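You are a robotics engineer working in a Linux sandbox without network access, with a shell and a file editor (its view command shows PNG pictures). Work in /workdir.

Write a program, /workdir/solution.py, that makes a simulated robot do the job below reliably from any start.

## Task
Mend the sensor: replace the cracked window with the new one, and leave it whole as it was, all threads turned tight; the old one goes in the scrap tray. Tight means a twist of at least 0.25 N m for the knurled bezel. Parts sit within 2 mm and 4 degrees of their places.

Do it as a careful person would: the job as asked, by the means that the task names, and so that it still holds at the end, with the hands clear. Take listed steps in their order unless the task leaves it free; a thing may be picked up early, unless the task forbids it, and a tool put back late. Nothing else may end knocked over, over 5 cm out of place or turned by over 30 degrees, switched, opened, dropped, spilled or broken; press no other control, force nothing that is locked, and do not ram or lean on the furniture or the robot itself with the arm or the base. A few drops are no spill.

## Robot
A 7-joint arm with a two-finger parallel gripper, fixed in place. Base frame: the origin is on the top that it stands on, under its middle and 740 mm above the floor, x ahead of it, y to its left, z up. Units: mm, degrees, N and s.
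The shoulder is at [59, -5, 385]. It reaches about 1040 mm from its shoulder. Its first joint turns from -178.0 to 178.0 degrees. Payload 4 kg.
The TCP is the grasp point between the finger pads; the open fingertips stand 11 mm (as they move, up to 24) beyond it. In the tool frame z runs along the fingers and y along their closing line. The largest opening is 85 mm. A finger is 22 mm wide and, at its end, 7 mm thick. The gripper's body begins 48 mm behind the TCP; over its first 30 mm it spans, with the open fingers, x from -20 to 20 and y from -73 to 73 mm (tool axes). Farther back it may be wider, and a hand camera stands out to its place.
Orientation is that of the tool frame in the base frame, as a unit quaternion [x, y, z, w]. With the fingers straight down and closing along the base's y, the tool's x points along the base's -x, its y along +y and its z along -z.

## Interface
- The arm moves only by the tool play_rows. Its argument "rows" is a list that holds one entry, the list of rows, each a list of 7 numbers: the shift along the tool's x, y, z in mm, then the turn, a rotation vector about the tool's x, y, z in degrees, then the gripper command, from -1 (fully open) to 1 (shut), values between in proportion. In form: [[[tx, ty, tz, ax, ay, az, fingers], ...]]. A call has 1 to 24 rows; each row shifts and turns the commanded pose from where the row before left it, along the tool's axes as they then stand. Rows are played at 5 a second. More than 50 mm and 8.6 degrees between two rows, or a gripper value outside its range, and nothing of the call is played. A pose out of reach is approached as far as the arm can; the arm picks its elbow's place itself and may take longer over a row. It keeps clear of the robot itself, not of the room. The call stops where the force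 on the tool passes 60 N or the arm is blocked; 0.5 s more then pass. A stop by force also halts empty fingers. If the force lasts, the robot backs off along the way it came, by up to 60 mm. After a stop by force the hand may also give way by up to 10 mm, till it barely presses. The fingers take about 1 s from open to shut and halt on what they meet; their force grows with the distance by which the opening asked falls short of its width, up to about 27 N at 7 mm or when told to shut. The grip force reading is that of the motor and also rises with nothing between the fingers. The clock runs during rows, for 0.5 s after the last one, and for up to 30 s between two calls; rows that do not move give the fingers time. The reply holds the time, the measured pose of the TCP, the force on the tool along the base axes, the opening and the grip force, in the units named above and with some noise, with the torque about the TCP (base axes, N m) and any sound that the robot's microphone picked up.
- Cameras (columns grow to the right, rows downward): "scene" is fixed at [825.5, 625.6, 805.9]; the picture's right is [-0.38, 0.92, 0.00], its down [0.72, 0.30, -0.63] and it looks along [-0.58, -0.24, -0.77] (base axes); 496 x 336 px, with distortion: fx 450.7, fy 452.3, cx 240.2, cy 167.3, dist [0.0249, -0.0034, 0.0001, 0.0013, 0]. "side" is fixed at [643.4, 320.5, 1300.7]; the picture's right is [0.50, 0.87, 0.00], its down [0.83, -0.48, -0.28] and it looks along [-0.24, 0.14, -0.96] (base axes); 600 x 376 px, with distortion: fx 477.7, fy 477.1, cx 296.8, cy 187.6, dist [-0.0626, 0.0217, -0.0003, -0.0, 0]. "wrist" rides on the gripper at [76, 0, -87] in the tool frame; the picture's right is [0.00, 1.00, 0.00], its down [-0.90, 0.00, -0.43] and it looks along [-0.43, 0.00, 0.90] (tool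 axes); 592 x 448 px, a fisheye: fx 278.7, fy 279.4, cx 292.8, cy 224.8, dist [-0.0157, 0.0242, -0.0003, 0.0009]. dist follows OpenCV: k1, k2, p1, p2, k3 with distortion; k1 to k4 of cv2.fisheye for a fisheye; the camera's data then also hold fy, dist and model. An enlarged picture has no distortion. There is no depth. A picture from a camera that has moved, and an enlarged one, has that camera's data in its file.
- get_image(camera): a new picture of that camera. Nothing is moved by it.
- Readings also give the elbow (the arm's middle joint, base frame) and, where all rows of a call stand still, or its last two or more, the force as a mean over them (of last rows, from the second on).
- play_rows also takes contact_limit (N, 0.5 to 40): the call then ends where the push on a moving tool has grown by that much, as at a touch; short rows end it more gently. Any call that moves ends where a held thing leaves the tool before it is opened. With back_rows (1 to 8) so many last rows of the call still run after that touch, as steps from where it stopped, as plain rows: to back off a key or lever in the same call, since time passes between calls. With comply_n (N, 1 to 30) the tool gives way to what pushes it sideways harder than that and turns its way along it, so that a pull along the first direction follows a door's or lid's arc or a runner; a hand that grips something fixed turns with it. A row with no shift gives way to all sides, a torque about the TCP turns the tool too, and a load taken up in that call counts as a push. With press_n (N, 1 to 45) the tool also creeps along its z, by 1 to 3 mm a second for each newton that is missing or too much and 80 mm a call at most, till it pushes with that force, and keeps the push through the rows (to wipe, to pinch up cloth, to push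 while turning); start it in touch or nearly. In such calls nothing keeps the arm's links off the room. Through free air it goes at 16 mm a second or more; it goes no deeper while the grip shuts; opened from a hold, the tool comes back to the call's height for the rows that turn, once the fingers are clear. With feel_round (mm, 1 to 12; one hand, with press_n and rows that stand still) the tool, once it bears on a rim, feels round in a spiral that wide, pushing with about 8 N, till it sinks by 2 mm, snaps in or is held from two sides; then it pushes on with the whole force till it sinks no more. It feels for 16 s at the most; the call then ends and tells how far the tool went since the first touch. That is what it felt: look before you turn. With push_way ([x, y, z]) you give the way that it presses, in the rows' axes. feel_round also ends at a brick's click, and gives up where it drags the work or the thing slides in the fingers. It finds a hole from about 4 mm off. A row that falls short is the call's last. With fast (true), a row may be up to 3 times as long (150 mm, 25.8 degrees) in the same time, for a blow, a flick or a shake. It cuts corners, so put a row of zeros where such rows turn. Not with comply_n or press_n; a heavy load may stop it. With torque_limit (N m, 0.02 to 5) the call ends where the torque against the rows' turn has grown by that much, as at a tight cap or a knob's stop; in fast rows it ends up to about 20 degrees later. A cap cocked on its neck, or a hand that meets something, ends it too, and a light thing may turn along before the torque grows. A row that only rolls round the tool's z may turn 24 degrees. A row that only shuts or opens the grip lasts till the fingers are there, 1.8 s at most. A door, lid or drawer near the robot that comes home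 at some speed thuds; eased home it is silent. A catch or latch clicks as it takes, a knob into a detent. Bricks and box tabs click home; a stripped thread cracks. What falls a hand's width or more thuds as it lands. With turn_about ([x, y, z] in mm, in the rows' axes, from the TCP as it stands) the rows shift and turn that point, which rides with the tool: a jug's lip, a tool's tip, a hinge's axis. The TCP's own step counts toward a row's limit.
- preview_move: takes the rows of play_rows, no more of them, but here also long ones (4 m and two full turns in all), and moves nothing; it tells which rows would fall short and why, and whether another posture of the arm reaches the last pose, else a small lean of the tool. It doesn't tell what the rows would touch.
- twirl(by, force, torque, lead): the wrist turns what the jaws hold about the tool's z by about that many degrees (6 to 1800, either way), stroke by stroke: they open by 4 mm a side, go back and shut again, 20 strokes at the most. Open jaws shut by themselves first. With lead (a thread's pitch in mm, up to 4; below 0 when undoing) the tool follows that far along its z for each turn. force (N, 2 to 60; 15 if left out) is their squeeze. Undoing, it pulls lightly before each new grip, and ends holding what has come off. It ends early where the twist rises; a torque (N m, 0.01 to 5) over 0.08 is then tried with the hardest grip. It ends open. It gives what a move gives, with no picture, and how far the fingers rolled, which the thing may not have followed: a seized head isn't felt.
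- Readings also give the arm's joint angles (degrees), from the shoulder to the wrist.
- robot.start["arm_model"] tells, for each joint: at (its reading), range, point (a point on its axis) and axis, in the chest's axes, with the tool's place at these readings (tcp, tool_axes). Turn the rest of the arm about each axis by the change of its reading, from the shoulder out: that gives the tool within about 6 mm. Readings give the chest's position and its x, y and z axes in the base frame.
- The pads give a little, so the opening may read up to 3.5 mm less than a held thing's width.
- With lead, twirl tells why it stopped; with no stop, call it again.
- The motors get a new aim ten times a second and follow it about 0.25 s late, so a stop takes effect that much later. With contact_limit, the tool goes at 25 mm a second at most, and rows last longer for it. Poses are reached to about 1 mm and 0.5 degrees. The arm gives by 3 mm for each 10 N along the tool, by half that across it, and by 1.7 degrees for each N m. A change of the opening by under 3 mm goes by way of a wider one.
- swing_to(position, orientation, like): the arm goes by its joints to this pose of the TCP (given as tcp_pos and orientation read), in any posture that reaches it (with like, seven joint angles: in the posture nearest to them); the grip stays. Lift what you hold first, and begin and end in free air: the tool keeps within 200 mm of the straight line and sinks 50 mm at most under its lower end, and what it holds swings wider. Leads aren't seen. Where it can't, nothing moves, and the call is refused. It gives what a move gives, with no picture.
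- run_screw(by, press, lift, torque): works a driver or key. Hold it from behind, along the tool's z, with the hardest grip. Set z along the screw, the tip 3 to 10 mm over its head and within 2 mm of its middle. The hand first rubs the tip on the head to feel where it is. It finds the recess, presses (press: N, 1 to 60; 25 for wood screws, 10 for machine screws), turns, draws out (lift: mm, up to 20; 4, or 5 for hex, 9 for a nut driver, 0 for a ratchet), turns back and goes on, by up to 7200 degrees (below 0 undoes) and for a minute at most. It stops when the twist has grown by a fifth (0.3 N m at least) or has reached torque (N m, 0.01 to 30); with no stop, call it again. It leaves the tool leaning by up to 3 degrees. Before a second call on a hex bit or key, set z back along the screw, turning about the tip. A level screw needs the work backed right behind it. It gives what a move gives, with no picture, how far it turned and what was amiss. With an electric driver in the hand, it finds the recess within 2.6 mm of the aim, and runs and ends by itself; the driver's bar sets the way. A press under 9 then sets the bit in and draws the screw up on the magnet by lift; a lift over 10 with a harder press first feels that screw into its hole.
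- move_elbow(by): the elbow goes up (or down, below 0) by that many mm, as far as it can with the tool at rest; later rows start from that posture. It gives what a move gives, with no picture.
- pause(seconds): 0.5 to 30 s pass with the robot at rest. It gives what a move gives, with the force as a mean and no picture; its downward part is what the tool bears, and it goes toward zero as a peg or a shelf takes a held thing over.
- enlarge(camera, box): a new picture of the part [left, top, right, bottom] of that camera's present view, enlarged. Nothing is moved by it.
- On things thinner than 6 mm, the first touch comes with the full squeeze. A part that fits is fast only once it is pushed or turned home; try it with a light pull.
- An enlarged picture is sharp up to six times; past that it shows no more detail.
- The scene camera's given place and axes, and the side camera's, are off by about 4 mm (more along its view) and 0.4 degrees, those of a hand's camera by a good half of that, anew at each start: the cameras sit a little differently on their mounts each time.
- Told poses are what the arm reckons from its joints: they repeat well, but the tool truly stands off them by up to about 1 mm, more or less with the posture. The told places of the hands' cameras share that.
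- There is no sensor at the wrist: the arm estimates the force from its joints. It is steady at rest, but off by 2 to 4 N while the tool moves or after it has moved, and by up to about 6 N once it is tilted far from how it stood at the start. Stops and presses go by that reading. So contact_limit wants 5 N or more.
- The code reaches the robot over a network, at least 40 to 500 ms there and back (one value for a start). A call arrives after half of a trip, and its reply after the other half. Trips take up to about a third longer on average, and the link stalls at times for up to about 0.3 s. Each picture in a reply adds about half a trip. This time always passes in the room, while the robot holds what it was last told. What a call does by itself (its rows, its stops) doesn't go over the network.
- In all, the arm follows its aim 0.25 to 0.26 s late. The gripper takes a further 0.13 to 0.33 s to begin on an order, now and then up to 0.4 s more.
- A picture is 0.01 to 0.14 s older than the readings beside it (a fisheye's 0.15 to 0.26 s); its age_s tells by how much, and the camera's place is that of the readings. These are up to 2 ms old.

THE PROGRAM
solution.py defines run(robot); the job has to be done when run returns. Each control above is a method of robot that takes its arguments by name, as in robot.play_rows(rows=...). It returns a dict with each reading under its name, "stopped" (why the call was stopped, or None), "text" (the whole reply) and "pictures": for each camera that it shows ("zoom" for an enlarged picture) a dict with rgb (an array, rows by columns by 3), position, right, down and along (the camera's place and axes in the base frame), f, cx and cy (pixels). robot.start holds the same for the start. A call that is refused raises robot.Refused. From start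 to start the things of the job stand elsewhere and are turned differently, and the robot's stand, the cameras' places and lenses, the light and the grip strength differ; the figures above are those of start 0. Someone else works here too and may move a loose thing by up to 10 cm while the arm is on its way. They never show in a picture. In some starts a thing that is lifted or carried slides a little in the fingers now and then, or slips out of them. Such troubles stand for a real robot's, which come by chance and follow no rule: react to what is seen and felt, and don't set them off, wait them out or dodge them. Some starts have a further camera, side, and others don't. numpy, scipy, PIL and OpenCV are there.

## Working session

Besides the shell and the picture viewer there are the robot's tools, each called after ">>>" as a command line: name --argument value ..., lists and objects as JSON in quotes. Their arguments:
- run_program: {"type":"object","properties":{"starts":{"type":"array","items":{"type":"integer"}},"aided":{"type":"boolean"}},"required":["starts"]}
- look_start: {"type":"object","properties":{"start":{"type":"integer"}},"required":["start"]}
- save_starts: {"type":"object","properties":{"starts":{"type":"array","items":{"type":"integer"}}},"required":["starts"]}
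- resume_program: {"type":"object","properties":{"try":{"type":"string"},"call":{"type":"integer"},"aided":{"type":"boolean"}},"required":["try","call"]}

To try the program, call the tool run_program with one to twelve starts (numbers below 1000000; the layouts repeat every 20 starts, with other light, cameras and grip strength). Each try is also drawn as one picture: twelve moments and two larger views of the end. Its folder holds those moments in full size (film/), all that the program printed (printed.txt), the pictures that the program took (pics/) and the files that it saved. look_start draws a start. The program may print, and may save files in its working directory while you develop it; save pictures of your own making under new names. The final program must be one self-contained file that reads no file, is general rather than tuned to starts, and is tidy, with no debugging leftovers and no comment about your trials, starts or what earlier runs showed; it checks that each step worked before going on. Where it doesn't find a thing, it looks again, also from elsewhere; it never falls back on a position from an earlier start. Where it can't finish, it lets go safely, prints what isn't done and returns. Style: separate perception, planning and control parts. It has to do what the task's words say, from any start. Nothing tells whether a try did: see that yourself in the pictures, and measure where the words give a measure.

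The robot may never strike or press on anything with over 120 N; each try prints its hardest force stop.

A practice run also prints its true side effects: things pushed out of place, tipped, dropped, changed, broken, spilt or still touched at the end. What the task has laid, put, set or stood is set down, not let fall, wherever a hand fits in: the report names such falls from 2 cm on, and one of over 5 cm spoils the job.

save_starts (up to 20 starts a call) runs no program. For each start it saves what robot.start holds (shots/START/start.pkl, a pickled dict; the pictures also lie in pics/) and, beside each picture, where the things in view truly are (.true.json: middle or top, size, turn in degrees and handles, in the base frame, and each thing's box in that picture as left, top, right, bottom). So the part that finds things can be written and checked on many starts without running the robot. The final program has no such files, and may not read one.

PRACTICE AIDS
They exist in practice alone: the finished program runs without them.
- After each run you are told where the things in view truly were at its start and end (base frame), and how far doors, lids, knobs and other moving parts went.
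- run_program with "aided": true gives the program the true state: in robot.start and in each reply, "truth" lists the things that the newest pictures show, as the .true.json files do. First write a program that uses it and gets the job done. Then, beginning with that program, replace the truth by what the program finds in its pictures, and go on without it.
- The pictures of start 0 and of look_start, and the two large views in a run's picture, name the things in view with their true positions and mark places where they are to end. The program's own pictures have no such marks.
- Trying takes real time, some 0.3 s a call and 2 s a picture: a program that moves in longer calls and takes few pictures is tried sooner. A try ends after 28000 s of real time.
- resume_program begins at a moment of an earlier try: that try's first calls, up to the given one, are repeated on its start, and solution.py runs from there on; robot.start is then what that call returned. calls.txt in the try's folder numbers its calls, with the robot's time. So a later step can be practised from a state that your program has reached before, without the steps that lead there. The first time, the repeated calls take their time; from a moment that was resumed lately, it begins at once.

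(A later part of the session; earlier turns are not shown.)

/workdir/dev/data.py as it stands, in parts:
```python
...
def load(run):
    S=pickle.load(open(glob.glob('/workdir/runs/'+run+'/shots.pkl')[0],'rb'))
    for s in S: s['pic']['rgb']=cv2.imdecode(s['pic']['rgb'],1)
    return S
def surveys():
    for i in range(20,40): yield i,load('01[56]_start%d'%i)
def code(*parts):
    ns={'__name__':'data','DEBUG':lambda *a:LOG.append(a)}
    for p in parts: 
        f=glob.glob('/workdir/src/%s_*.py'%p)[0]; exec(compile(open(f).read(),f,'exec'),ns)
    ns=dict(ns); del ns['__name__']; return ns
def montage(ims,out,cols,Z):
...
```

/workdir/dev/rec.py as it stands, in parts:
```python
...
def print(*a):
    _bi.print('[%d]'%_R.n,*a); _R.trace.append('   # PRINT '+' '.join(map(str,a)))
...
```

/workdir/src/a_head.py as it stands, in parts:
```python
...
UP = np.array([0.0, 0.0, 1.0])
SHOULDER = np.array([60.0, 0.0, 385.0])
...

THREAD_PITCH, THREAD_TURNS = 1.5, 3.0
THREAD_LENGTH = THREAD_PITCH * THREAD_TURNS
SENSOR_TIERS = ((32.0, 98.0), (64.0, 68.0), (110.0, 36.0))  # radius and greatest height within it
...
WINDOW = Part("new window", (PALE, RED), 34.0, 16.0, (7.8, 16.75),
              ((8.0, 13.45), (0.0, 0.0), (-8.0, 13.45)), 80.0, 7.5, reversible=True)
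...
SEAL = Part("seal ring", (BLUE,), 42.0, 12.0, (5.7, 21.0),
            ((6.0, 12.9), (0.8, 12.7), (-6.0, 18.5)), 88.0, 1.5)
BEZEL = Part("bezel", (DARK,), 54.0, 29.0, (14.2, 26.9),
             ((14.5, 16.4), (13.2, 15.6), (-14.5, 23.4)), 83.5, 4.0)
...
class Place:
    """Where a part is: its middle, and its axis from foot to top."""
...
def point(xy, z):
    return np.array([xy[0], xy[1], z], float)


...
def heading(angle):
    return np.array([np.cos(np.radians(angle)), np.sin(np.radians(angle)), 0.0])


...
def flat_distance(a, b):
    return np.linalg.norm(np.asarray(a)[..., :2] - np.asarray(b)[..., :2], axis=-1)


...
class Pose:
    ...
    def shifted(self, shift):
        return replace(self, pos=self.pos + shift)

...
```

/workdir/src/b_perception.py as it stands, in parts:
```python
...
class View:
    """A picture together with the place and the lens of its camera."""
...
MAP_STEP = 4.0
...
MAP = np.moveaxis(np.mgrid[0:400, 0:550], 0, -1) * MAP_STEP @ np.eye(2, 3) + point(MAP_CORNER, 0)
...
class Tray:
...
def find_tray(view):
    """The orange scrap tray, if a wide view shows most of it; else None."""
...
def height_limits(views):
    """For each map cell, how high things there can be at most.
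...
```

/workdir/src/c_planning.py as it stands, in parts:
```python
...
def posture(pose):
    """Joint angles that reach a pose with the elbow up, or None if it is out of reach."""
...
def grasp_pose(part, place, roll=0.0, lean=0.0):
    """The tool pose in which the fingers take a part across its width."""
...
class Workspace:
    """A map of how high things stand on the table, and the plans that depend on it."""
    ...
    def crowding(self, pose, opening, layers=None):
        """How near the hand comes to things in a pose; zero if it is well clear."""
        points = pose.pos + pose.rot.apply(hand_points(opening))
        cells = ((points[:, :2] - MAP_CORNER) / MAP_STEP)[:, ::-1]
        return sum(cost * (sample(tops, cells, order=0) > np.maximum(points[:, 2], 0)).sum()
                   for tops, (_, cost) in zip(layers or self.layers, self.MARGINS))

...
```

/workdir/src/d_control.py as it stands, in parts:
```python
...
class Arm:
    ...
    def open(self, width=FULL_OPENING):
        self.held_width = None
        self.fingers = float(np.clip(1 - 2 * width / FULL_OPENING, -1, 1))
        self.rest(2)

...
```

```bash
cd /workdir && cat src/c_planning.py && cat src/d_control.py
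```

```text
# ---------------------------------------------------------------------------
# Planning: reach, grasps, free places and routes
# ---------------------------------------------------------------------------

HOVER = 50.0
FINGER_ROOM = 18.0
TRAVEL_HEIGHTS = (140.0, 200.0, 260.0, 320.0)
LOOKOUT_HEIGHT = 340.0
LEAN_IN, LEAN_OUT = -30.0, 60.0


def posture(pose):
    """Joint angles that reach a pose with the elbow up, or None if it is out of reach."""
    wrist = pose.pos - pose.rot.apply(HAND_LENGTH * UP) - SHOULDER
    span = np.linalg.norm(wrist)
    if not 252 < span < 708:
        return None
    elbow = np.degrees(np.arccos((span ** 2 - UPPER_ARM ** 2 - FOREARM ** 2) / (2 * UPPER_ARM * FOREARM)))
    shoulder = np.degrees(np.arccos(wrist[2] / span)
                          - np.arccos((UPPER_ARM ** 2 + span ** 2 - FOREARM ** 2) / (2 * UPPER_ARM * span)))
    bend = 180 - shoulder - elbow - pose.lean
    joints = [azimuth(pose.pos), shoulder, 0, elbow, 0, bend, pose.roll]
    return [float(joint) for joint in joints] if abs(bend) < 112 else None


def within_reach(pose):
    """The pose, with the least change of lean that lets the arm reach it."""
    for change in sorted(range(-60, 61, 3), key=abs):
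        leaned = replace(pose, lean=pose.lean + change)
        if posture(leaned):
            return leaned
    raise Mishap("a place is out of reach")


def can_work_at(pose):
    return bool(posture(pose) and posture(pose.shifted(HOVER * UP)))


def hand_points(opening):
    """Points on the underside of the hand, in the tool's axes."""
    half, tip = opening / 2, fingertip(opening)
    finger = [(half, tip), (half + 7, tip), (half + 20, tip - 25), (min(half + 32, 73), -38), (68, -62)]
    return np.vstack([[(x, side * y, z) for y, z in finger for side in (1, -1) for x in (-11, 0, 11)],
                      [(x, y, -68) for x in (55, 80, 105) for y in (-25, 0, 25)],
                      circle(20, -48, 4), *(circle(46, z, 8) for z in (-100, -170, -240, -310))])


def grasp_pose(part, place, roll=0.0, lean=0.0):
    """The tool pose in which the fingers take a part across its width."""
    foot = lowest(part, place)
    level = min((0.0, TRAY_FLOOR, part.seat - part.height / 2), key=lambda z: abs(z - foot))
    rise = level - foot if abs(level - foot) < 2.0 or foot < 0 else 0.0
    depth = part.height / 2 - part.grip
    if lean or 8 < place.tilt < 172:
        depth = max(depth, 5.0)
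    along = Pose(place.centre, roll, lean).rot.apply(UP)
    tips = place.centre + rise * UP + depth * along
    tips[2] = max(tips[2], foot + rise + 1.5 + FINGER_HALF_WIDTH * abs(np.sin(np.radians(lean))))
    return Pose(tips - fingertip(part.width) * along, roll, lean)


def pose_for(held, centre, lean):
    """The tool pose that brings the middle of the held part to a point."""
    return Pose(centre - Pose(centre, 0.0, lean).rot.apply(held.centre), 0.0, lean)


def landing_pose(part, held, spot, lean):
    """The tool pose in which the held part, or else a fingertip, comes down on a spot."""
    pose = pose_for(held, spot, lean)
    corners = [(x, 0, fingertip(part.width)) for x in (FINGER_HALF_WIDTH, -FINGER_HALF_WIDTH)]
    low = min(lowest(part, Place(spot, pose.rot.apply(held.axis))), *(pose.pos + pose.rot.apply(corners))[:, 2])
    return pose.shifted((spot[2] - low) * UP)


def least_lean(part, held, spot):
    """The least lean with which the held part can be carried over a spot and set down on it."""
    for lean in sorted(range(-30, 49, 3), key=abs):
        pose = landing_pose(part, held, spot, lean)
        if posture(pose.shifted(-12 * UP)) and posture(pose.at_height(TRAVEL_HEIGHTS[0])):
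            return lean
    raise GiveUp(f"the place for the {part.name} is out of reach")


def upright_lean(held):
    """The lean of the tool at which the held part is upright."""
    return np.degrees(np.arctan2(held.axis[0], -held.axis[2]))


def resting_lean(held):
    """The lean at which the held part can be set down, upright if that can be reached."""
    lean = upright_lean(held)
    if not LEAN_IN - 12 < lean < LEAN_OUT + 12:
        lean = (lean - LEAN_IN) % 90 + LEAN_IN
    return 0.0 if abs(lean) < 3 else float(np.clip(lean, LEAN_IN, LEAN_OUT))


class Workspace:
    """A map of how high things stand on the table, and the plans that depend on it."""

    MARGINS = ((0, 20.0), (8, 4.0), (24, 1.0))  # distance kept and the cost of each point within it

    def __init__(self, tops, sensor, tray):
        self.sensor = sensor
        distance = flat_distance(MAP, sensor)
        self.tops = np.minimum(tops, np.select([distance < radius for radius, _ in SENSOR_TIERS],
                                               [top for _, top in SENSOR_TIERS], np.inf))
        if tray:
            self.tops[tray.margin(MAP) > -12] = TRAY_HEIGHT
            self.tops[tray.margin(MAP) > 12] = TRAY_FLOOR
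        self.layers = self._widened(self.tops)

    def _widened(self, tops):
        sizes = [2 * int(margin / MAP_STEP) + 1 for margin, _ in self.MARGINS]
        return [cv2.dilate(tops, cv2.getStructuringElement(cv2.MORPH_ELLIPSE, (size, size))) for size in sizes]

    def _without(self, part, place):
        own = flat_distance(MAP, place.centre) < part.width / 2 + 6
        return self._widened(np.where(own & (self.tops < 150), 0.0, self.tops))

    def mark(self, part, centre):
        covered = flat_distance(MAP, centre) < part.width / 2
        self.tops[covered] = np.maximum(self.tops[covered], part.height)
        self.layers = self._widened(self.tops)

    def crowding(self, pose, opening, layers=None):
        """How near the hand comes to things in a pose; zero if it is well clear."""
        points = pose.pos + pose.rot.apply(hand_points(opening))
        cells = ((points[:, :2] - MAP_CORNER) / MAP_STEP)[:, ::-1]
        return sum(cost * (sample(tops, cells, order=0) > np.maximum(points[:, 2], 0)).sum()
                   for tops, (_, cost) in zip(layers or self.layers, self.MARGINS))

    def grasp(self, part, place):
        """The reachable grasp of a part that keeps the hand clearest of other things."""
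        if 8 < place.tilt < 172:
            across = bearing(place.axis) - azimuth(place.centre)
            turns = [(wrap(across + flip), lean) for flip in (0, 180) for lean in range(-10, 21, 5)]
        else:
            turns = [(roll, 0) for roll in range(-150, 151, 15)] + [(0, lean) for lean in range(-30, 61, 5)]
        layers = self._without(part, place)
        poses = [grasp_pose(part, place, roll, lean) for roll, lean in turns if abs(roll) < 170]
        poses = [pose for pose in poses if can_work_at(pose)
                 and self.crowding(pose.at_height(TRAVEL_HEIGHTS[0]), FULL_OPENING, layers) < 100]
        if not poses:
            raise Mishap(f"the hand cannot get at the {part.name}")
        return min(poses, key=lambda pose: self.crowding(pose, part.width + FINGER_ROOM, layers)
                   + 0.02 * abs(pose.roll) + (12 + 0.1 * abs(pose.lean)) * bool(pose.lean))

    def quarter_turn(self, part, place):
        """A grasp, and a lean to set down with, that tip a part toward upright where it lies; or None."""
        outward = heading(azimuth(place.centre))
        facing = place.axis @ outward
        if lowest(part, place) > 3 or (place.tilt < 172 and abs(facing) < 0.985):
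            return None
        way = -1 if facing < -0.5 else 1
        taken = replace(place, centre=place.centre + 3 * way * outward)
        poses = [grasp_pose(part, taken, 0.0, lean) for lean in (LEAN_IN, LEAN_OUT)[::way]]
        layers = self._without(part, place)
        if all(can_work_at(pose) and self.crowding(pose, FULL_OPENING, layers) < 5 for pose in poses):
            return poses[0], poses[1].lean
        return None

    def free_spot(self, part, leans):
        """A clear spot near the sensor at and around which the hand can work with these leans."""
        room = ndimage.distance_transform_edt(self.tops == 0)[::3, ::3] * MAP_STEP
        spots, room = MAP[::3, ::3][room > 60], room[room > 60]
        for spot in spots[np.argsort(flat_distance(spots, self.sensor) - 1.5 * np.minimum(room, 100))]:
            outward = heading(azimuth(spot))
            poses = (grasp_pose(part, Place(spot + shift * outward, UP), 0.0, lean)
                     for lean in leans for shift in (-12, 12))
            if all(can_work_at(pose) and not self.crowding(pose, FULL_OPENING) for pose in poses):
                return spot
        raise Mishap(f"there is no free spot for the {part.name}")

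    def route(self, start, goal):
        """Poses that lead from the start to the goal, as low as things on the way allow."""
        if flat_distance(start.pos, goal.pos) < 12 and abs(start.roll - goal.roll) < 20:
            if abs(start.lean - goal.lean) < 10 or abs(start.pos[2] - goal.pos[2]) < HOVER:
                return [goal]
        allowed = max(self.crowding(end, FULL_OPENING) for end in (start, goal))
        for height in TRAVEL_HEIGHTS:
            up, over = (within_reach(end.at_height(max(height, end.pos[2]))) for end in (start, goal))
            way = [blend(up, over, share) for share in np.linspace(0, 1, 25)]
            if all(self.crowding(pose, FULL_OPENING) <= min(allowed, 19) for pose in way):
                break
        return [up, over, goal]


# ---------------------------------------------------------------------------
# Control: the arm and the gripper
# ---------------------------------------------------------------------------

class Arm:
    """Moves the tool to absolute poses and keeps the newest readings."""

    ROWS_PER_CALL = 24
    TOUCH_FORCE = 7.0

    def __init__(self, robot):
        self.robot = robot
        self.reading = robot.start
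        self.fingers = -1.0
        self.held_width = None
        self._aim_at_measured()

    @property
    def pos(self):
        return np.array(self.reading["tcp_pos"], float)

    @property
    def rot(self):
        return Rotation.from_quat(self.reading["orientation"])

    @property
    def opening(self):
        return self.reading["grip_width"]

    def _aim_at_measured(self):
        local = Rotation.from_euler("z", -azimuth(self.pos), degrees=True) * self.rot
        along = local.apply(UP)
        lean = np.degrees(np.arctan2(along[0], -along[2]))
        roll = bearing((Rotation.from_euler("y", lean, degrees=True) * local).apply([1, 0, 0]))
        wrist = self.reading["joint angles"][6]
        self.aim = Pose(self.pos, wrist + wrap(roll - wrist), lean)
        self.sent_pos, self.sent_rot = self.pos, self.rot

    def _row_to(self, pose):
        """The row that leads from the sum of all earlier rows to a pose."""
        back = self.sent_rot.inv()
        shift = back.apply(pose.pos - self.sent_pos).round(1)
        turn = (back * pose.rot).as_rotvec(degrees=True).round(1)
        if abs(turn[2]) > 8.0:
            turn[:2] = 0.0
        self.sent_pos = self.sent_pos + self.sent_rot.apply(shift)
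        self.sent_rot = self.sent_rot * Rotation.from_rotvec(turn, degrees=True)
        self.aim = pose
        return [*shift.tolist(), *turn.tolist(), self.fingers]

    def _play(self, poses, **limits):
        """Play one row for each pose; give the reason if the arm stopped on the way."""
        for first in range(0, len(poses), self.ROWS_PER_CALL):
            start = self.aim
            rows = [self._row_to(pose) for pose in poses[first:first + self.ROWS_PER_CALL]]
            self.reading = self.robot.play_rows(rows=[rows], **limits)
            stopped = self.reading["stopped"]
            fell_short = "out of reach" in self.reading["text"]
            if stopped and "row's line" in stopped:
                way = self.aim.pos - start.pos
                self.aim = blend(start, self.aim, (self.pos - start.pos) @ way / max(way @ way, 1e-9))
                self.sent_pos = self.aim.pos
            elif stopped or fell_short:
                self._aim_at_measured()
            if self.held_width and self.opening < self.held_width - 6:
                self.held_width = None
                raise Mishap("a part slipped out of the fingers")
            if fell_short:
                raise Mishap("a pose was out of reach")
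            if stopped:
                return stopped
        return None

    @staticmethod
    def _line(start, goal, step, turn, eased=False):
        """Poses from the start to the goal, at most so many mm and degrees apart."""
        angle = (abs(goal.roll - start.roll) + abs(goal.lean - start.lean)
                 + 1.4 * abs(wrap(azimuth(goal.pos) - azimuth(start.pos))))
        rows = max(np.linalg.norm(goal.pos - start.pos) / step, angle / turn) * (1.5 if eased else 1)
        shares = np.linspace(0, 1, max(int(np.ceil(rows)), 1) + 1)[1:]
        if eased:
            shares = shares ** 2 * (3 - 2 * shares)
        return [blend(start, goal, share) for share in shares]

    def move(self, *goals):
        """Go through free air, straight from one pose to the next, and come to rest."""
        step = 25.0 if self.held_width else 40.0
        poses = [pose for start, goal in zip((self.aim, *goals), goals)
                 for pose in self._line(start, goal, step, 7.5, eased=True)]
        stopped = self._play(poses + [goals[-1]])
        if stopped:
            raise Mishap(f"the arm was {stopped}")

    def feel(self, height, step=3.0, force=TOUCH_FORCE):
        """Go slowly up or down to a height; tell whether something was met on the way."""
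        return bool(self._play(self._line(self.aim, self.aim.at_height(height), step, 4.0), contact_limit=force))

    def roll_to(self, roll, pitch=0.0, turn=20.0, **limits):
        """Turn about the tool's axis, following a thread of this pitch; tell whether a limit ended it."""
        goal = replace(self.aim.shifted((roll - self.aim.roll) / 360 * pitch * UP), roll=roll)
        return bool(self._play([self.aim, *self._line(self.aim, goal, 5.0, turn), goal], **limits))

    def rest(self, rows):
        self._play([self.aim] * rows)

    def settle(self, tolerance=0.35):
        """Take out what the tool is off its aim at the end of a move."""
        for _ in range(4):
            miss = self.pos - self.aim.pos
            if np.linalg.norm(miss * [1, 1, 0.5]) < tolerance:
                break
            self.sent_pos = self.sent_pos + 0.7 * miss
            self.rest(1)

    def swing(self, goal, joints):
        """Go to a pose by the joints, into the posture nearest to the given one."""
        try:
            self.reading = self.robot.swing_to(position=goal.pos.tolist(), like=joints,
                                               orientation=goal.rot.as_quat().tolist())
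            self._aim_at_measured()
        except self.robot.Refused:
            pass
        self.move(goal)

    def open(self, width=FULL_OPENING):
        self.held_width = None
        self.fingers = float(np.clip(1 - 2 * width / FULL_OPENING, -1, 1))
        self.rest(2)

    def shut_on(self, width):
        """Shut the fingers with full force on something of this width."""
        self.fingers = 1.0
        self.rest(3)
        if not -4.0 < self.opening - width < 2.5:
            self.open(width + FINGER_ROOM)
            raise Mishap("the fingers did not get hold of the part")
        self.held_width = width
```

```bash
cd /workdir && cat src/e_job.py && cat dev/rec.py
```

```text
# ---------------------------------------------------------------------------
# The job: finding things
# ---------------------------------------------------------------------------

class Scout:
    """Moves the hand camera about and keeps track of where things are."""

    def __init__(self, arm, eyes):
        self.arm, self.eyes = arm, eyes
        self.sensor = self.tray = self.space = None
        self.places = {}

    def travel(self, goal):
        self.arm.move(*(self.space.route(self.arm.aim, goal) if self.space else [goal]))

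    def seat_of(self, part):
        return Place(point(self.sensor, part.seat), UP)

    def find_sensor(self):
        """Find the sensor in the pictures at hand, or else from other lookouts, and go over it."""
        self.arm.move(self.arm.aim.at_height(LOOKOUT_HEIGHT + 40))
        for direction in (None, 20, 80, -40, -100):
            if direction is not None:
                lookout = Pose(point(SHOULDER + 450 * heading(direction), LOOKOUT_HEIGHT))
                self.arm.swing(lookout, posture(lookout))
            for camera in ["wrist", *self.eyes.fixed_cameras]:
                head = self._pick_out(HEAD, camera, self.eyes.wide(camera), 2)
                if head:
                    self.sensor = head.centre
                    lookout = Pose(point(self.sensor, LOOKOUT_HEIGHT))
                    self.arm.swing(lookout, posture(lookout))
                    return
        raise GiveUp("the sensor was not found")

    def measure_sensor(self):
        """Find the sensor's axis, and how the hand camera sits, by looking from three sides."""
        self.arm.open()
        for height, rolls in ((HEAD.seat + 80, [120]), (HEAD.seat + 32, [120, 0, -120])):
            self.travel(Pose(point(self.sensor, height), rolls[0]))
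            sightings = []
            for roll in rolls:
                self.arm.roll_to(roll)
                head = self.eyes.measure(HEAD, self.seat_of(HEAD))
                if head is None:
                    raise Mishap("the bezel was not recognised from close by")
                sightings.append((self.arm.rot, head.centre))
            self.sensor = sightings[0][1]
        self.sensor, disagreement = self.eyes.calibrate(sightings)
        DEBUG("CAL", self.sensor, self.eyes.mount_error, disagreement)
        if disagreement > 1.5:
            raise Mishap("the views of the sensor disagree")
        self.places.update({part: self.seat_of(part) for part in (BEZEL, SEAL, OLD_WINDOW)})

    def survey(self, wanted=None, tries=1, over=None):
        """Look over the table from high up: map it, find the tray and look for a wanted part."""
        self.travel(within_reach(Pose(point(self.sensor if over is None else over, LOOKOUT_HEIGHT), -90.0)))
        self.arm.open()
        views, trays = [], []
        for roll, cameras in ((-90, ["wrist"]), (0, ["wrist"]), (90, ["wrist", *self.eyes.fixed_cameras])):
            self.arm.roll_to(roll)
            for camera in cameras:
                views.append(self.eyes.wide(camera))
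                trays.append(find_tray(views[-1]))
                if wanted and wanted not in self.places:
                    self._note(wanted, self._pick_out(wanted, camera, views[-1], tries))
        self.tray = next(filter(None, trays), None)
        self.space = Workspace(height_limits(views), self.sensor, self.tray)

    def lookouts(self):
        """Places to look from: over the sensor first, then round it."""
        direction = azimuth(self.sensor)
        return [self.sensor] + [SHOULDER + reach * heading(direction + side)
                                for reach, side in ((620, 0), (450, -35), (450, 35), (300, 0))]

    def _note(self, part, place):
        if place:
            self.places[part] = place
        else:
            self.places.pop(part, None)

    def _is_twin(self, part, centre):
        """Whether the other window is known to be at this point."""
        twin = self.places.get({WINDOW: OLD_WINDOW, OLD_WINDOW: WINDOW}.get(part))
        return twin is not None and np.linalg.norm(twin.centre - centre) < 25

    def _pick_out(self, part, camera, view, tries):
        """Enlarge the likeliest places in a wide view until one shows the part."""
        likely = [centre for _, centre in sorted(likely_places(part, view), key=lambda entry: -entry[0])
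                  if not self._is_twin(part, centre)]
        for centre in likely[:tries]:
            place, close = self.eyes.sight(part, Place(centre - part.height / 2 * UP, UP), camera)
            if place and self._is_real(part, place, close):
                return place
        return None

    def _is_real(self, part, place, view):
        """Tell the part from a printed picture of it, and one window from the other."""
        if part is HEAD:
            seal = view.colours_at(place.centre + circle(14, 10.5, 24)) == BLUE
            return place.tilt < 6 and abs(place.centre[2] - part.seat) < 25 and seal.mean() > 0.25
        around = view.colours_at(place.centre + circle(part.width / 2 + 20, 0, 24))
        if not np.isin(around, (TABLE, ORANGE)).any() and flat_distance(place.centre, self.sensor) > 80:
            return False
        if lowest(part, place) < -25 or self._is_twin(part, place.centre):
            return False
        return not part.reversible or place.tilt > 15 or crack_test(place, view) in (None, part is OLD_WINDOW)

    def search(self, part):
        """Find a part whose place is not known."""
        self.survey(part)
        for roll in (90, 0, -90):
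            if part not in self.places:
                self.travel(Pose(point(self.sensor, TRAVEL_HEIGHTS[1]), roll))
                place, view = self.eyes.sight(part, self.seat_of(part))
                on_sensor = place and self._is_real(part, place, view)
                self._note(part, place if on_sensor else self._pick_out(part, "wrist", self.eyes.wide(), 2))
        for over in self.lookouts():
            if part not in self.places:
                self.survey(part, 3, over)
        if part not in self.places:
            raise GiveUp(f"the {part.name} was not found")

    def inspect(self, part):
        """Bring the open hand over a part and measure its place from there."""
        for _ in range(6):
            if part not in self.places:
                self.search(part)
            near = self.places.pop(part)
            self.travel(self.space.grasp(part, near).shifted(HOVER * UP))
            if self.arm.opening < part.width + FINGER_ROOM - 3:
                self.arm.open(part.width + FINGER_ROOM)
            place, view = self.eyes.sight(part, near)
            if place and self._is_real(part, place, view):
                self.places[part] = place
                if np.linalg.norm(place.centre - near.centre) < 12:
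                    return place
        raise Mishap(f"the {part.name} was not recognised from close by")

    def see_tray(self):
        """Look where the tray is now."""
        for camera in ["wrist", *self.eyes.fixed_cameras]:
            self.tray = find_tray(self.eyes.wide(camera))
            if self.tray:
                return self.tray
        for over in self.lookouts():
            self.travel(Pose(point(over, TRAVEL_HEIGHTS[-1])))
            self.tray = find_tray(self.eyes.wide())
            if self.tray:
                return self.tray
        raise GiveUp("the scrap tray was not found")

    def is_seated(self, part, rise=0.0, slack=2.0):
        """Look whether a part sits square on the sensor, so much above its final place."""
        seat = Place(point(self.sensor, part.seat + rise), UP)
        for roll in (0, 60):
            self.travel(grasp_pose(part, seat, roll).shifted(35 * UP))
            place = self.eyes.measure(part, seat)
            DEBUG("SEATED", part.name, place and place.centre - seat.centre, place and place.tilt)
            if (place and place.tilt < 4 and flat_distance(place.centre, seat.centre) < 2.5
                    and abs(place.centre[2] - seat.centre[2]) < slack):
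                return True
        return False


# ---------------------------------------------------------------------------
# The job: handling the parts
# ---------------------------------------------------------------------------

class Fitter:
    """Carries out the steps of the repair, and mends what goes wrong in them."""

    STROKE = 142.0
    MOST_MISHAPS = 14

    def __init__(self, robot):
        self.arm = Arm(robot)
        self.eyes = Eyes(robot, self.arm)
        self.scout = Scout(self.arm, self.eyes)
        self.part = self.held = None
        self.mishaps = 0

    def persist(self, step, *args):
        """Repeat a step until it works."""
        while True:
            try:
                return step(*args)
            except Mishap as mishap:
                self.recover(mishap)

    def recover(self, mishap):
        """Empty the hand, back off and map the table anew."""
        self.mishaps += 1
        if self.mishaps > self.MOST_MISHAPS:
            raise GiveUp(str(mishap))
        print(f"Trying again, as {mishap}.")
        self.persist(self.let_go)
        if self.scout.space:
            self.persist(self.scout.survey, self.part)

    def let_go(self):
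        """Set down what the hand carries, or else open it, and lift it clear."""
        if self.held and self.arm.held_width:
            self.arm.move(self.arm.aim.shifted(25 * UP))
            self.park()
            return
        self.held = None
        if self.arm.held_width:
            self.arm.open(self.arm.held_width + FINGER_ROOM)
        if self.arm.pos[2] < TRAVEL_HEIGHTS[1]:
            self.arm.move(within_reach(self.arm.aim.shifted(HOVER * UP)))

    def grip(self, part, place, grasp):
        """Take hold of a part from above and lift it off."""
        self.scout.travel(grasp.shifted(HOVER * UP))
        self.arm.open(part.width + FINGER_ROOM)
        self.arm.settle(0.7)
        if self.arm.feel(grasp.pos[2], step=5.0):
            if self.arm.pos[2] - grasp.pos[2] > part.height - part.grip - 3:
                raise Mishap(f"the fingers met something beside the {part.name}")
            self.arm.move(self.arm.aim.shifted(1.5 * UP))
        self.arm.shut_on(part.width)
        back = self.arm.rot.inv()
        held = Place(back.apply(place.centre - self.arm.pos) * [1, 0, 1], back.apply(place.axis))
        if not self.lift_off(part, held):
            raise Mishap(f"the {part.name} did not come up")

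    def lift_off(self, part, held):
        """Pull lightly on the gripped part; tell whether it came."""
        self.part, start = part, self.arm.aim
        place = self.scout.places.pop(part)
        if self.arm.feel(start.pos[2] + 10, force=9.0):
            self.arm.move(start)
            self.scout.places[part] = place
            return False
        self.held = held
        return True

    def release(self):
        """Open the fingers on the part that has been set down, and note its place."""
        pos, rot = self.arm.pos, self.arm.rot
        self.scout.places[self.part] = Place(pos + rot.apply(self.held.centre), rot.apply(self.held.axis))
        self.held = None
        self.arm.open(self.part.width + FINGER_ROOM)
        self.arm.move(self.arm.aim.shifted(35 * UP))

    def set_down(self, spot, lean):
        """Lower the held part onto a spot until it touches, and let go."""
        self.scout.travel(landing_pose(self.part, self.held, spot, lean).shifted(40 * UP))
        self.held = self.eyes.in_hand(self.part, self.held) or self.held
        landing = landing_pose(self.part, self.held, spot, lean).pos[2]
        self.scout.space.mark(self.part, spot)
        touched = self.arm.feel(landing + 6, step=5.0) or self.arm.feel(landing - 12, step=2.0)
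        DEBUG("DOWN", self.part.name, self.held.centre, self.held.axis, touched, self.arm.pos[2] - landing)
        if not touched or self.arm.pos[2] > landing + 7:
            raise Mishap(f"the {self.part.name} did not come down where it should")
        self.release()

    def park(self):
        """Set the held part on a free spot; one with room to tip it over if it cannot be set upright."""
        lean = resting_lean(self.held)
        upright = abs(lean - upright_lean(self.held)) < 20
        leans = {0.0, lean} if upright else {0.0, LEAN_IN, LEAN_OUT}
        self.set_down(self.scout.space.free_spot(self.part, leans), lean)

    def stand_up(self, part):
        """Get a part to stand upright on the table, within a plain grasp; give its place and that grasp."""
        for _ in range(6):
            place = self.scout.inspect(part)
            grasp = self.scout.space.grasp(part, place)
            if place.tilt < 8 and lowest(part, place) < 2.5 and not grasp.lean:
                return place, grasp
            turn = self.scout.space.quarter_turn(part, place)
            if turn:
                self.grip(part, place, turn[0])
                self.arm.move(turn[0].shifted(30 * UP))
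                spot = point(place.centre, 0.0)
                self.arm.move(landing_pose(part, self.held, spot, turn[1]).shifted(40 * UP))
                self.set_down(spot, turn[1])
                continue
            if part is BEZEL and place.tilt < 8 and flat_distance(place.centre, self.scout.sensor) < 3:
                self.unscrew(place.centre[2] - part.seat)
            else:
                self.grip(part, place, grasp)
            self.park()
        raise Mishap(f"the {part.name} would not stand upright")

    def regrip_bezel(self, rise, roll):
        """Take a fresh hold of the bezel, which stands so high on its thread."""
        self.arm.open(BEZEL.width + FINGER_ROOM)
        grasp = grasp_pose(BEZEL, self.scout.seat_of(BEZEL), self.arm.aim.roll).shifted(rise * UP)
        self.arm.move(grasp.at_height(self.arm.aim.pos[2]))
        self.arm.roll_to(roll)
        if self.arm.feel(grasp.pos[2], step=5.0):
            raise Mishap("the fingers met something beside the bezel")
        self.arm.settle(0.6)
        self.arm.shut_on(BEZEL.width)

    def unscrew(self, rise):
        """Undo the bezel stroke by stroke until a light pull lifts it off."""
        held = Place((fingertip(BEZEL.width) + BEZEL.grip - BEZEL.height / 2) * UP, -UP)
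        rise = 0.0 if rise < 1.0 else min(rise, THREAD_LENGTH)
        for _ in range(8):
            self.regrip_bezel(rise, -self.STROKE)
            if self.arm.roll_to(self.STROKE, THREAD_PITCH, turn=14.0):
                raise Mishap("the bezel would not turn")
            rise = min(rise + 2 * self.STROKE / 360 * THREAD_PITCH, THREAD_LENGTH)
            if rise == THREAD_LENGTH and self.lift_off(BEZEL, held):
                return
        raise GiveUp("the bezel does not come off")

    def scrap(self):
        """See to it that the cracked window lies in the tray."""
        for _ in range(3):
            place = self.scout.inspect(OLD_WINDOW)
            if lowest(OLD_WINDOW, place) < TRAY_FLOOR + 4 and self.scout.see_tray().margin(place.centre) > 10:
                return
            tray = self.scout.tray or self.scout.see_tray()
            self.grip(OLD_WINDOW, place, self.scout.space.grasp(OLD_WINDOW, place))
            for _ in range(4):
                spot = point(tray.centre, TRAY_FLOOR)
                lean = least_lean(OLD_WINDOW, self.held, spot)
                self.scout.travel(landing_pose(OLD_WINDOW, self.held, spot, lean).at_height(TRAVEL_HEIGHTS[0]))
                tray = self.scout.see_tray()
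                if flat_distance(tray.centre, spot) < 6:
                    break
            self.set_down(spot, lean)
        raise Mishap("the cracked window did not stay in the tray")

    def insert(self, part, rise):
        """Bring a part over the sensor and ease it down until it is so much above its final place."""
        self.grip(part, *self.stand_up(part))
        seat = point(self.scout.sensor, part.seat + rise)
        above = seat + (24.0 if part is BEZEL else 12.0) * UP
        self.scout.travel(pose_for(self.held, above + 12 * UP, 0.0))
        for nudge in [np.zeros(3), *circle(1.0, 0.0, 4)]:
            self.held, lean = self.check_hold()
            self.arm.move(pose_for(self.held, above + nudge, lean))
            self.arm.settle()
            home = pose_for(self.held, seat, lean).pos[2]
            touched = self.arm.feel(home - 4, step=1.5)
            DEBUG("INSERT", part.name, self.held.centre, self.held.axis, touched, self.arm.pos[2] - home)
            if touched and self.arm.pos[2] < home + 1.5:
                self.release()
                return
            self.arm.move(pose_for(self.held, above + nudge, lean))
        raise Mishap(f"the {part.name} did not go into its place")

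    def check_hold(self):
        """Look how the part sits in the fingers; give that and the lean that sets it square."""
        held = self.eyes.in_hand(self.part, self.held)
        if held is None:
            raise Mishap(f"the {self.part.name} was not recognised in the fingers")
        self.held, lean = held, upright_lean(held)
        grip = held.centre[2] + self.part.height / 2 - fingertip(self.part.width)
        if abs(lean) > 12 or abs(held.axis[1]) > 0.07 or abs(held.centre[0]) > 8 or grip < self.part.grip - 2:
            raise Mishap(f"the {self.part.name} has shifted in the fingers")
        return held, lean if abs(lean) > 2.5 else 0.0

    def assemble(self):
        """Stack the new window, the seal ring and the bezel, going back where a lower one is upset."""
        stack = ((WINDOW, 0.0), (SEAL, 0.0), (BEZEL, THREAD_LENGTH))
        done = 0
        while done < len(stack):
            try:
                self.insert(*stack[done])
                if not self.scout.is_seated(*stack[done]):
                    raise Mishap(f"the {stack[done][0].name} does not sit square")
                done += 1
            except Mishap as mishap:
                self.recover(mishap)
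                self.persist(self.stand_up, stack[done][0])
                while done and not self.persist(self.scout.is_seated, *stack[done - 1]):
                    done -= 1
                    self.persist(self.stand_up, stack[done][0])

    def tighten(self):
        """Run the bezel down its thread and turn it until the twist shows that it is tight."""
        self.scout.travel(grasp_pose(BEZEL, self.scout.seat_of(BEZEL)).shifted(40 * UP))
        place = self.eyes.measure(BEZEL, Place(point(self.scout.sensor, BEZEL.seat + THREAD_LENGTH / 2), UP))
        if place is None:
            raise Mishap("the bezel was not recognised on its thread")
        rise = float(np.clip(place.centre[2] - BEZEL.seat, 0, THREAD_LENGTH))
        for _ in range(8):
            self.regrip_bezel(rise, self.STROKE)
            self.arm.move(self.arm.aim.shifted(-0.5 * UP))
            near_seat = rise < 1.3 * THREAD_PITCH
            met = self.arm.roll_to(-self.STROKE, THREAD_PITCH, 5.0 if near_seat else 14.0, torque_limit=0.3)
            rise = max(rise - (self.STROKE - self.arm.aim.roll) / 360 * THREAD_PITCH, 0.0)
            DEBUG("RUN", met, self.arm.aim.roll, rise)
            if met and self.bears_twist(rise):
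                self.arm.open()
                self.arm.move(self.arm.aim.shifted(35 * UP))
                if self.scout.is_seated(HEAD, slack=1.2):
                    return
                raise Mishap("the bezel binds above its seat")
        raise Mishap("the bezel does not get tight")

    def bears_twist(self, rise):
        """Turn on slowly; tell whether the bezel stands up to well over the twist that counts as tight."""
        for twist in (1.8 * TIGHT, 1.3 * TIGHT):
            self.regrip_bezel(rise, 25.0)
            met = self.arm.roll_to(-19.0, turn=2.0, torque_limit=twist)
            DEBUG("TWIST", twist, met, self.arm.aim.roll, self.arm.reading["torque"])
            if met:
                return True
        return False

    def stand_clear(self):
        self.arm.open()
        self.scout.travel(within_reach(self.arm.aim.at_height(max(TRAVEL_HEIGHTS[1], self.arm.aim.pos[2]))))

    def steps(self):
        return [("find the sensor", self.scout.find_sensor),
                ("find the new window", self.scout.search, WINDOW),
                ("measure the sensor", self.scout.measure_sensor),
                ("take off the bezel", self.stand_up, BEZEL),
                ("take off the seal ring", self.stand_up, SEAL),
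                ("put the cracked window in the tray", self.scrap),
                ("put on the new window, the seal ring and the bezel", self.assemble),
                ("turn the bezel tight", self.tighten),
                ("check that the cracked window is still in the tray", self.scrap),
                ("lift the hand clear", self.stand_clear)]


def run(robot):
    fitter = Fitter(robot)
    steps = fitter.steps()
    try:
        while steps:
            fitter.persist(*steps[0][1:])
            DEBUG("DONE", steps[0][0])
            steps.pop(0)
        print("The window is replaced, the bezel is tight and the old window lies in the tray.")
    except (GiveUp, robot.Refused) as reason:
        print(f"Stopped, as {reason}. Not done: {'; '.join(step[0] for step in steps)}.")
        try:
            fitter.let_go()
        except (Mishap, robot.Refused) as trouble:
            print(f"The hand could not be cleared, as {trouble}.")

import pickle as _pickle, traceback as _tb, builtins as _bi
_R=None
def DEBUG(*a):
    t=' '.join(str(np.round(x,2)) if isinstance(x,(np.ndarray,float)) else str(x) for x in a)
    if _R: _R.trace.append('   # '+t+(' | '+_R.true() if a[0] in ('DONE','SEATED') else ''))
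def print(*a):
    _bi.print('[%d]'%_R.n,*a); _R.trace.append('   # PRINT '+' '.join(map(str,a)))
class Rec:
    """Development wrapper: records pictures, calls and (if aided) the truth; the program never sees the truth."""
    def __init__(s,robot):
        s._r=robot; s.start=robot.start; s.Refused=robot.Refused; s.shots=[]; s.truth={}; s.last=robot.start; s.n=0; s.trace=[]; s._note(robot.start,'start',{})
    def true(s): return ' '.join('%s%s/%d/%d'%(n[:4],[int(v) for v in t['centre']],t['yaw'],t['tilt']) for n,t in s.truth.items() if n in ('new window','seal ring','knurled bezel','cracked window','scrap tray'))
    def _note(s,r,name,kw):
        for t in r.pop('truth',[]): s.truth[t['name']]=t
        tag='>'.join(f.name for f in _tb.extract_stack()[:-2] if f.name not in ('<module>','run','persist','_play','call'))
        if 'tcp_pos' in r and name not in ('get_image','enlarge'):
            s.last=r
            ex=[l[:130] for l in r['text'].split('\n') if not any(l.startswith(k) for k in ('t:','tcp_pos','orient','ft_f','mean f','torque','grip','joint','elbow','chest'))]
            s.trace.append('%d %s t%s %s F%s T%s w%s/%s j%s %s %s'%(s.n,tag,r['t'],r['tcp_pos'],r['ft_force'],r['torque'][2],r['grip_width'],r['gripper_force'],[int(j) for j in r['joint angles']],ex or '',s.true()))
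            ex=[e for e in ex if 'as much as was asked' not in e and 'torque grew' not in e]
            if ex: _bi.print('[%d] !!'%s.n,tag,ex)
        for cam,p in r.get('pictures',{}).items():
            q=dict(p); q['rgb']=cv2.imencode('.png',np.asarray(p['rgb']))[1]
            s.trace.append('%d %s PIC %d %s'%(s.n,tag,len(s.shots),kw.get('camera','')))
            s.shots.append(dict(n=s.n,tag='>'.join(tag.split('>')[-3:-1]),cam=cam,src=kw.get('camera',cam),pic=q,tcp=s.last['tcp_pos'],quat=s.last['orientation'],w=s.last['grip_width'],truth=dict(s.truth)))
    def __getattr__(s,name):
        def call(**kw):
            r=getattr(s._r,name)(**kw); s.n+=1; s._note(r,name,kw); return r
        return call
    def save(s):
        _pickle.dump(s.shots,open('shots.pkl','wb')); open('trace.txt','w').write('\n'.join(s.trace)+'\n')
_run=run
def run(robot):
    global _R
    _R=Rec(robot)
    try: _run(_R)
    finally: _R.save()
```

```bash
cd /workdir && cat dev/data.py && cat dev/t4.py && cat dev/show.py
```

```text
import pickle,glob,cv2,numpy as np,sys
LOG=[]
def load(run):
    S=pickle.load(open(glob.glob('/workdir/runs/'+run+'/shots.pkl')[0],'rb'))
    for s in S: s['pic']['rgb']=cv2.imdecode(s['pic']['rgb'],1)
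    return S
def surveys():
    for i in range(20,40): yield i,load('01[56]_start%d'%i)
def code(*parts):
    ns={'__name__':'data','DEBUG':lambda *a:LOG.append(a)}
    for p in parts: 
        f=glob.glob('/workdir/src/%s_*.py'%p)[0]; exec(compile(open(f).read(),f,'exec'),ns)
    ns=dict(ns); del ns['__name__']; return ns
def montage(ims,out,cols,Z):
    o=[]
    for im,txt in ims:
        k=Z/max(im.shape[:2]); im=cv2.resize(im,None,fx=k,fy=k,interpolation=cv2.INTER_AREA)
        o.append((im,txt))
    H=max(i.shape[0] for i,t in o); p=[]
    for im,txt in o:
        c=np.zeros((H,Z,3),np.uint8); c[:im.shape[0],:im.shape[1]]=im[:H,:Z,::-1]
        cv2.putText(c,txt,(4,14),0,0.45,(0,255,255),1); p.append(c)
    while len(p)%cols: p.append(p[0]*0)
    cv2.imwrite(out,np.vstack([np.hstack(p[i:i+cols]) for i in range(0,len(p),cols)]))
np.set_printoptions(precision=2,suppress=True,linewidth=200)
from data import *
import time
globals().update(code('a','b','c'))
for i,SS in surveys():
    T=SS[-1]['truth']; t0=time.time()
    views=[View(s['pic']) for s in SS if s['tag']=='survey' and s['cam']!='side']
    S=point(T['seal ring']['centre'],83.5); trays=[find_tray(v) for v in views]; tray=next(filter(None,trays[::-1]))
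    sp=Workspace(height_limits(views),S,tray)
    N=Place(np.array(T['new window']['centre']),UP); g=sp.grasp(WINDOW,N)
    out=[i,'trayerr',[int(flat_distance(t.centre,T['scrap tray']['centre'])) if t else -1 for t in trays],'grasp',g.roll,g.lean,sp.crowding(g,52,sp._without(WINDOW,N))]
    home=Pose(point(S,140))
    out+=['route',sp.route(home,g.shifted(HOVER*UP))[0].pos[2]]
    held=Place(23*UP,-UP); spot=point(tray.centre,4); L=least_lean(WINDOW,held,spot); out+=[sp.route(home,landing_pose(WINDOW,held,spot,L).at_height(140))[0].pos[2],'lean',L,'spots']
    for part,leans in ((BEZEL,{0.}),(SEAL,{0.}),(WINDOW,{0.,25}),(BEZEL,{0.,LEAN_IN,LEAN_OUT})):
        try: p=sp.free_spot(part,leans); sp.mark(part,p); out+=[(p-S)[:2].astype(int)]
        except Mishap as e: out+=['none']
    z=[s for s in SS if s['tag']=='window wrist'][0]; v=View(z['pic'],table_tint=views[-1].table_tint); pl=fit_part(WINDOW,resting_guesses(WINDOW,N.centre,v),v,30)
    print(*out,'crack',crack_test(pl,v),'%.1fs'%(time.time()-t0))
import sys,pickle,cv2,numpy as np
# show.py run out cols size idx...
S=pickle.load(open(sys.argv[1]+'/shots.pkl','rb')); out=sys.argv[2]; cols=int(sys.argv[3]); Z=int(sys.argv[4])
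idx=[]
for a in sys.argv[5:]:
    if '-' in a: p,q=a.split('-'); idx+=list(range(int(p),min(int(q)+1,len(S))))
    else: idx.append(int(a))
o=[]
for i in idx:
    s=S[i]; im=cv2.imdecode(s['pic']['rgb'],1)[...,::-1]; k=Z/max(im.shape[:2]); im=cv2.resize(im,None,fx=k,fy=k,interpolation=cv2.INTER_AREA)
    c=np.zeros((Z,Z,3),np.uint8); c[:im.shape[0],:im.shape[1]]=im[:Z,:Z]
    cv2.putText(c,'%d [%d] %s'%(i,s['n'],s['tag']),(4,14),0,0.45,(0,255,255),1); o.append(c)
while len(o)%cols: o.append(o[0]*0)
cv2.imwrite(out,np.vstack([np.hstack(o[i:i+cols]) for i in range(0,len(o),cols)]))
```

```bash
cd /workdir && python3 - <<'E'
import re
p='src/a_head.py'; s=open(p).read()
s=s.replace("THREAD_PITCH, THREAD_TURNS = 1.5, 3.0\n","TIGHT = 0.25\nTHREAD_PITCH, THREAD_TURNS = 1.5, 3.0\n")
open(p,'w').write(s)
E
cd dev && cat > t5.py <<'E'
from data import *
globals().update(code('a','b','c'))
import pickle
st=pickle.load(open('/workdir/shots/0/start.pkl','rb'))
for j in st['arm_model']['joints'] if isinstance(st['arm_model'],dict) and 'joints' in st['arm_model'] else [st['arm_model']]: print(j)
for part in (BEZEL,SEAL,WINDOW):
  for lean in (-45,-40,-35,-30,-25,-20,0,45,50,55,60,65,70):
    for hov in (0,25,50):
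        ok=[r for r in range(150,1000,5) if (lambda p:posture(p) and posture(p.shifted(hov*UP)))(grasp_pose(part,Place(point(SHOULDER+r*heading(0),part.height/2),UP),0.,lean))]
        print(part.name,lean,hov,ok[:1],ok[-1:],end=' | ')
    print()
  break
E
python3 t5.py
```

```text
{'at': [-15.65, 19.93, -47.36, 100.44, 15.87, 66.57, 143.63], 'range': [[-175.0, 175.0], [-126.0, 126.0], [-175.0, 175.0], [2.0, 145.0], [-175.0, 175.0], [-117.0, 117.0], [-175.0, 175.0]], 'point': [[60.0, 0.0, -128.3], [58.6, -5.2, 0.0], [125.9, -30.7, 197.8], [191.9, -44.7, 397.2], [342.8, 74.2, 315.9], [420.9, 132.0, 273.8], [420.9, 132.1, 106.4]], 'axis': [[0.0, 0.0, 1.0], [0.2697, 0.9629, 0.0], [-0.3283, 0.092, -0.9401], [-0.4832, 0.8388, 0.2508], [-0.7387, -0.5444, 0.3975], [-0.5933, 0.805, -0.0002], [-0.0003, 0.0, 1.0]], 'slides': [False, False, False, False, False, False, False], 'tcp': [420.9, 132.1, -35.7], 'tool_axes': [[-1.0, -0.0004, -0.0003], [-0.0004, 1.0, 0.0], [0.0003, 0.0, -1.0]]}
bezel -45 0 [150] [465] | bezel -45 25 [150] [465] | bezel -45 50 [150] [465] | 
bezel -40 0 [150] [490] | bezel -40 25 [150] [490] | bezel -40 50 [150] [490] | 
bezel -35 0 [150] [515] | bezel -35 25 [150] [515] | bezel -35 50 [150] [515] | 
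bezel -30 0 [150] [540] | bezel -30 25 [150] [540] | bezel -30 50 [150] [540] | 
bezel -25 0 [150] [565] | bezel -25 25 [150] [565] | bezel -25 50 [150] [565] | 
bezel -20 0 [150] [595] | bezel -20 25 [150] [595] | bezel -20 50 [150] [595] | 
bezel 0 0 [250] [705] | bezel 0 25 [255] [705] | bezel 0 50 [255] [705] | 
bezel 45 0 [435] [915] | bezel 45 25 [450] [915] | bezel 45 50 [460] [915] | 
bezel 50 0 [440] [930] | bezel 50 25 [460] [930] | bezel 50 50 [470] [930] | 
bezel 55 0 [435] [940] | bezel 55 25 [460] [940] | bezel 55 50 [475] [940] | 
bezel 60 0 [450] [950] | bezel 60 25 [450] [950] | bezel 60 50 [475] [950] | 
bezel 65 0 [480] [955] | bezel 65 25 [485] [955] | bezel 65 50 [480] [955] | 
bezel 70 0 [510] [955] | bezel 70 25 [515] [955] | bezel 70 50 [510] [955] | 
```

```bash
cd /workdir/dev && cat > t6.py <<'E'
from data import *
globals().update(code('a','b','c'))
ims=[]; store={}
for i,SS in surveys():
    T=SS[-1]['truth']
    views=[View(s['pic']) for s in SS if s['tag']=='survey' and s['cam']!='side']
    S=point(T['seal ring']['centre'],83.5); trays=[find_tray(v) for v in views]; tray=next(filter(None,trays[::-1]))
    tops=height_limits(views); store[i]=(tops,S,tray.centre,tray.yaw,np.array(T['new window']['centre']))
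    sp=Workspace(tops,S,tray)
    im=np.dstack([255-np.minimum(sp.tops,255)]*3).astype(np.uint8); im[sp.tops==0]=(200,255,200)
    d=flat_distance(MAP,SHOULDER); im[(abs(d-460)<2)|(abs(d-540)<2)]=(255,0,0); im[flat_distance(MAP,S)<10]=(0,0,255)
    ims.append((im[100:360,150:500],str(i)))
pickle.dump(store,open('maps.pkl','wb'))
montage(ims,'t.png',5,330)
E
python3 t6.py
```

```text
(no output)
```

View /workdir/dev/t.png

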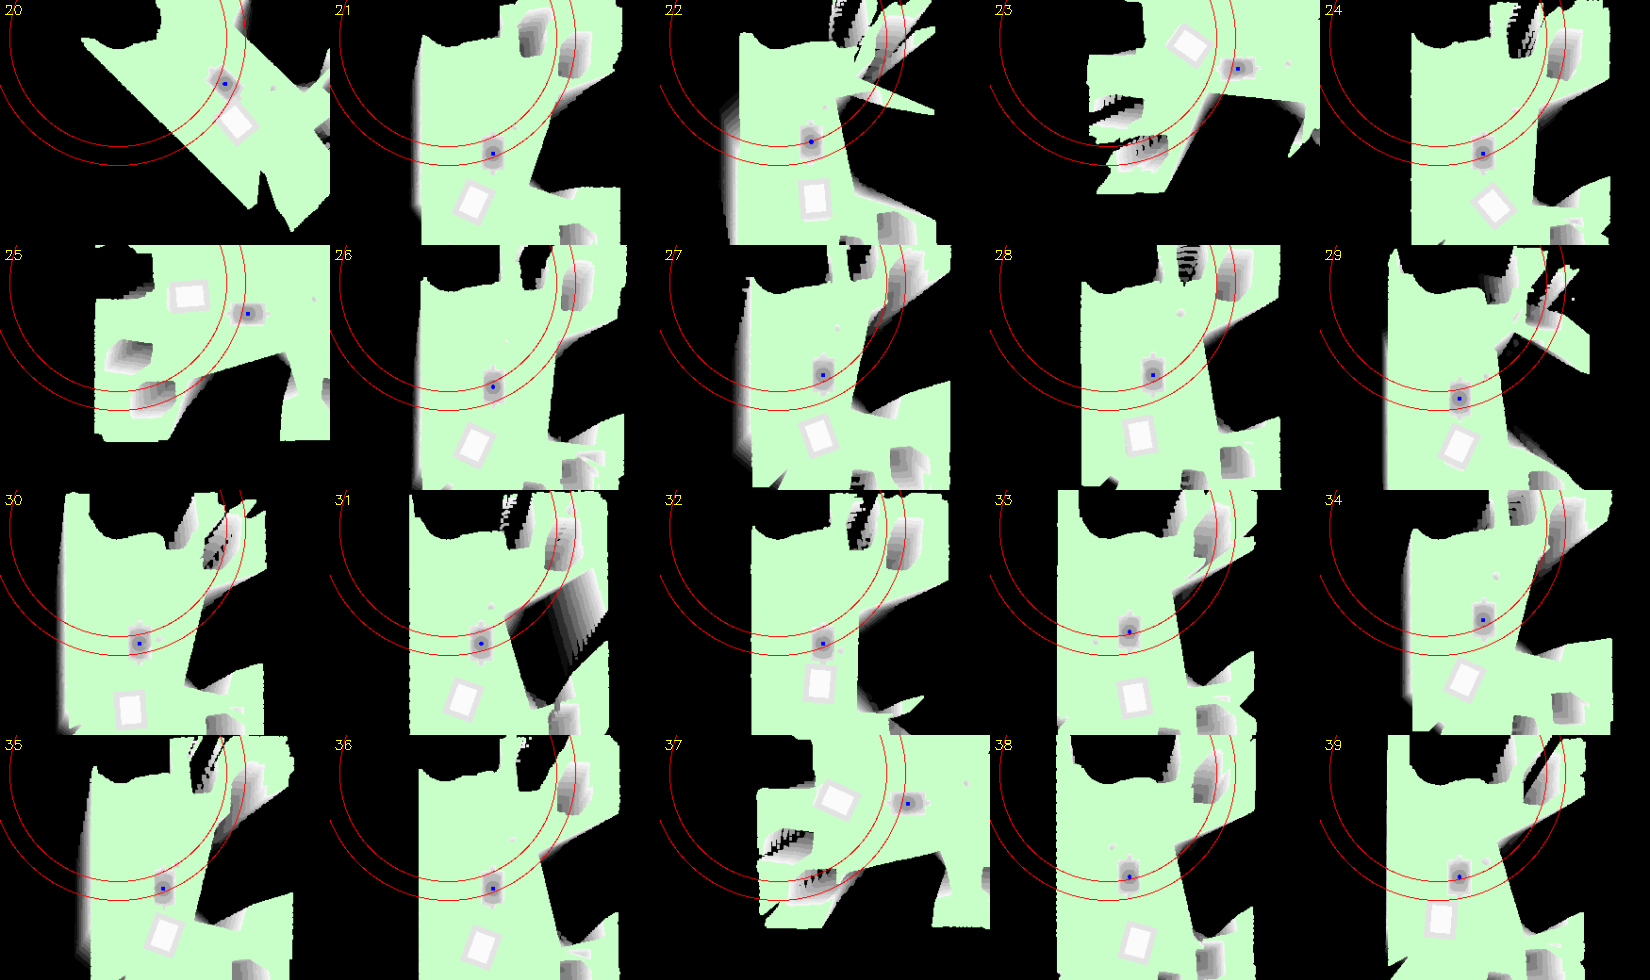

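```bash
cd /workdir/dev && cat > t7.py <<'E'
from data import *
globals().update(code('a','b','c'))
M=pickle.load(open('maps.pkl','rb')); ims=[]
for i,(tops,S,tc,ty,N) in M.items():
    sp=Workspace(tops,S,Tray(tc,ty)); part=BEZEL
    room = ndimage.distance_transform_edt(sp.tops == 0) * MAP_STEP
    im=np.dstack([255-np.minimum(sp.tops,255)]*3).astype(np.uint8); im[sp.tops==0]=(200,255,200)
    d=flat_distance(MAP,SHOULDER); n=[0,0,0]
    for a,b in np.argwhere((room>45)&(d>455)&(d<535)):
        if a%2 or b%2: continue
        c=max(sp.crowding(grasp_pose(part,Place(point(MAP[a,b],14.5),UP),0.,l),72) for l in (-30,0,60))
        k=0 if c==0 else 1 if c<4 else 2; n[k]+=1
        im[a:a+2,b:b+2]=[(0,0,255),(255,160,0),(255,0,0)][k]
    print(i,n)
    ims.append((im[60:320,200:460],str(i)))
montage(ims,'t.png',5,330)
E
python3 t7.py
```

```text
20 [31, 17, 262]
21 [104, 15, 294]
22 [100, 12, 106]
23 [57, 34, 138]
24 [100, 10, 256]
25 [90, 36, 400]
26 [105, 15, 411]
27 [117, 17, 153]
28 [97, 18, 303]
29 [88, 11, 144]
30 [98, 19, 222]
31 [85, 15, 110]
32 [90, 17, 244]
33 [0, 1, 190]
34 [94, 16, 168]
35 [110, 10, 214]
36 [107, 13, 307]
37 [74, 54, 372]
38 [80, 12, 274]
39 [39, 22, 168]
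```

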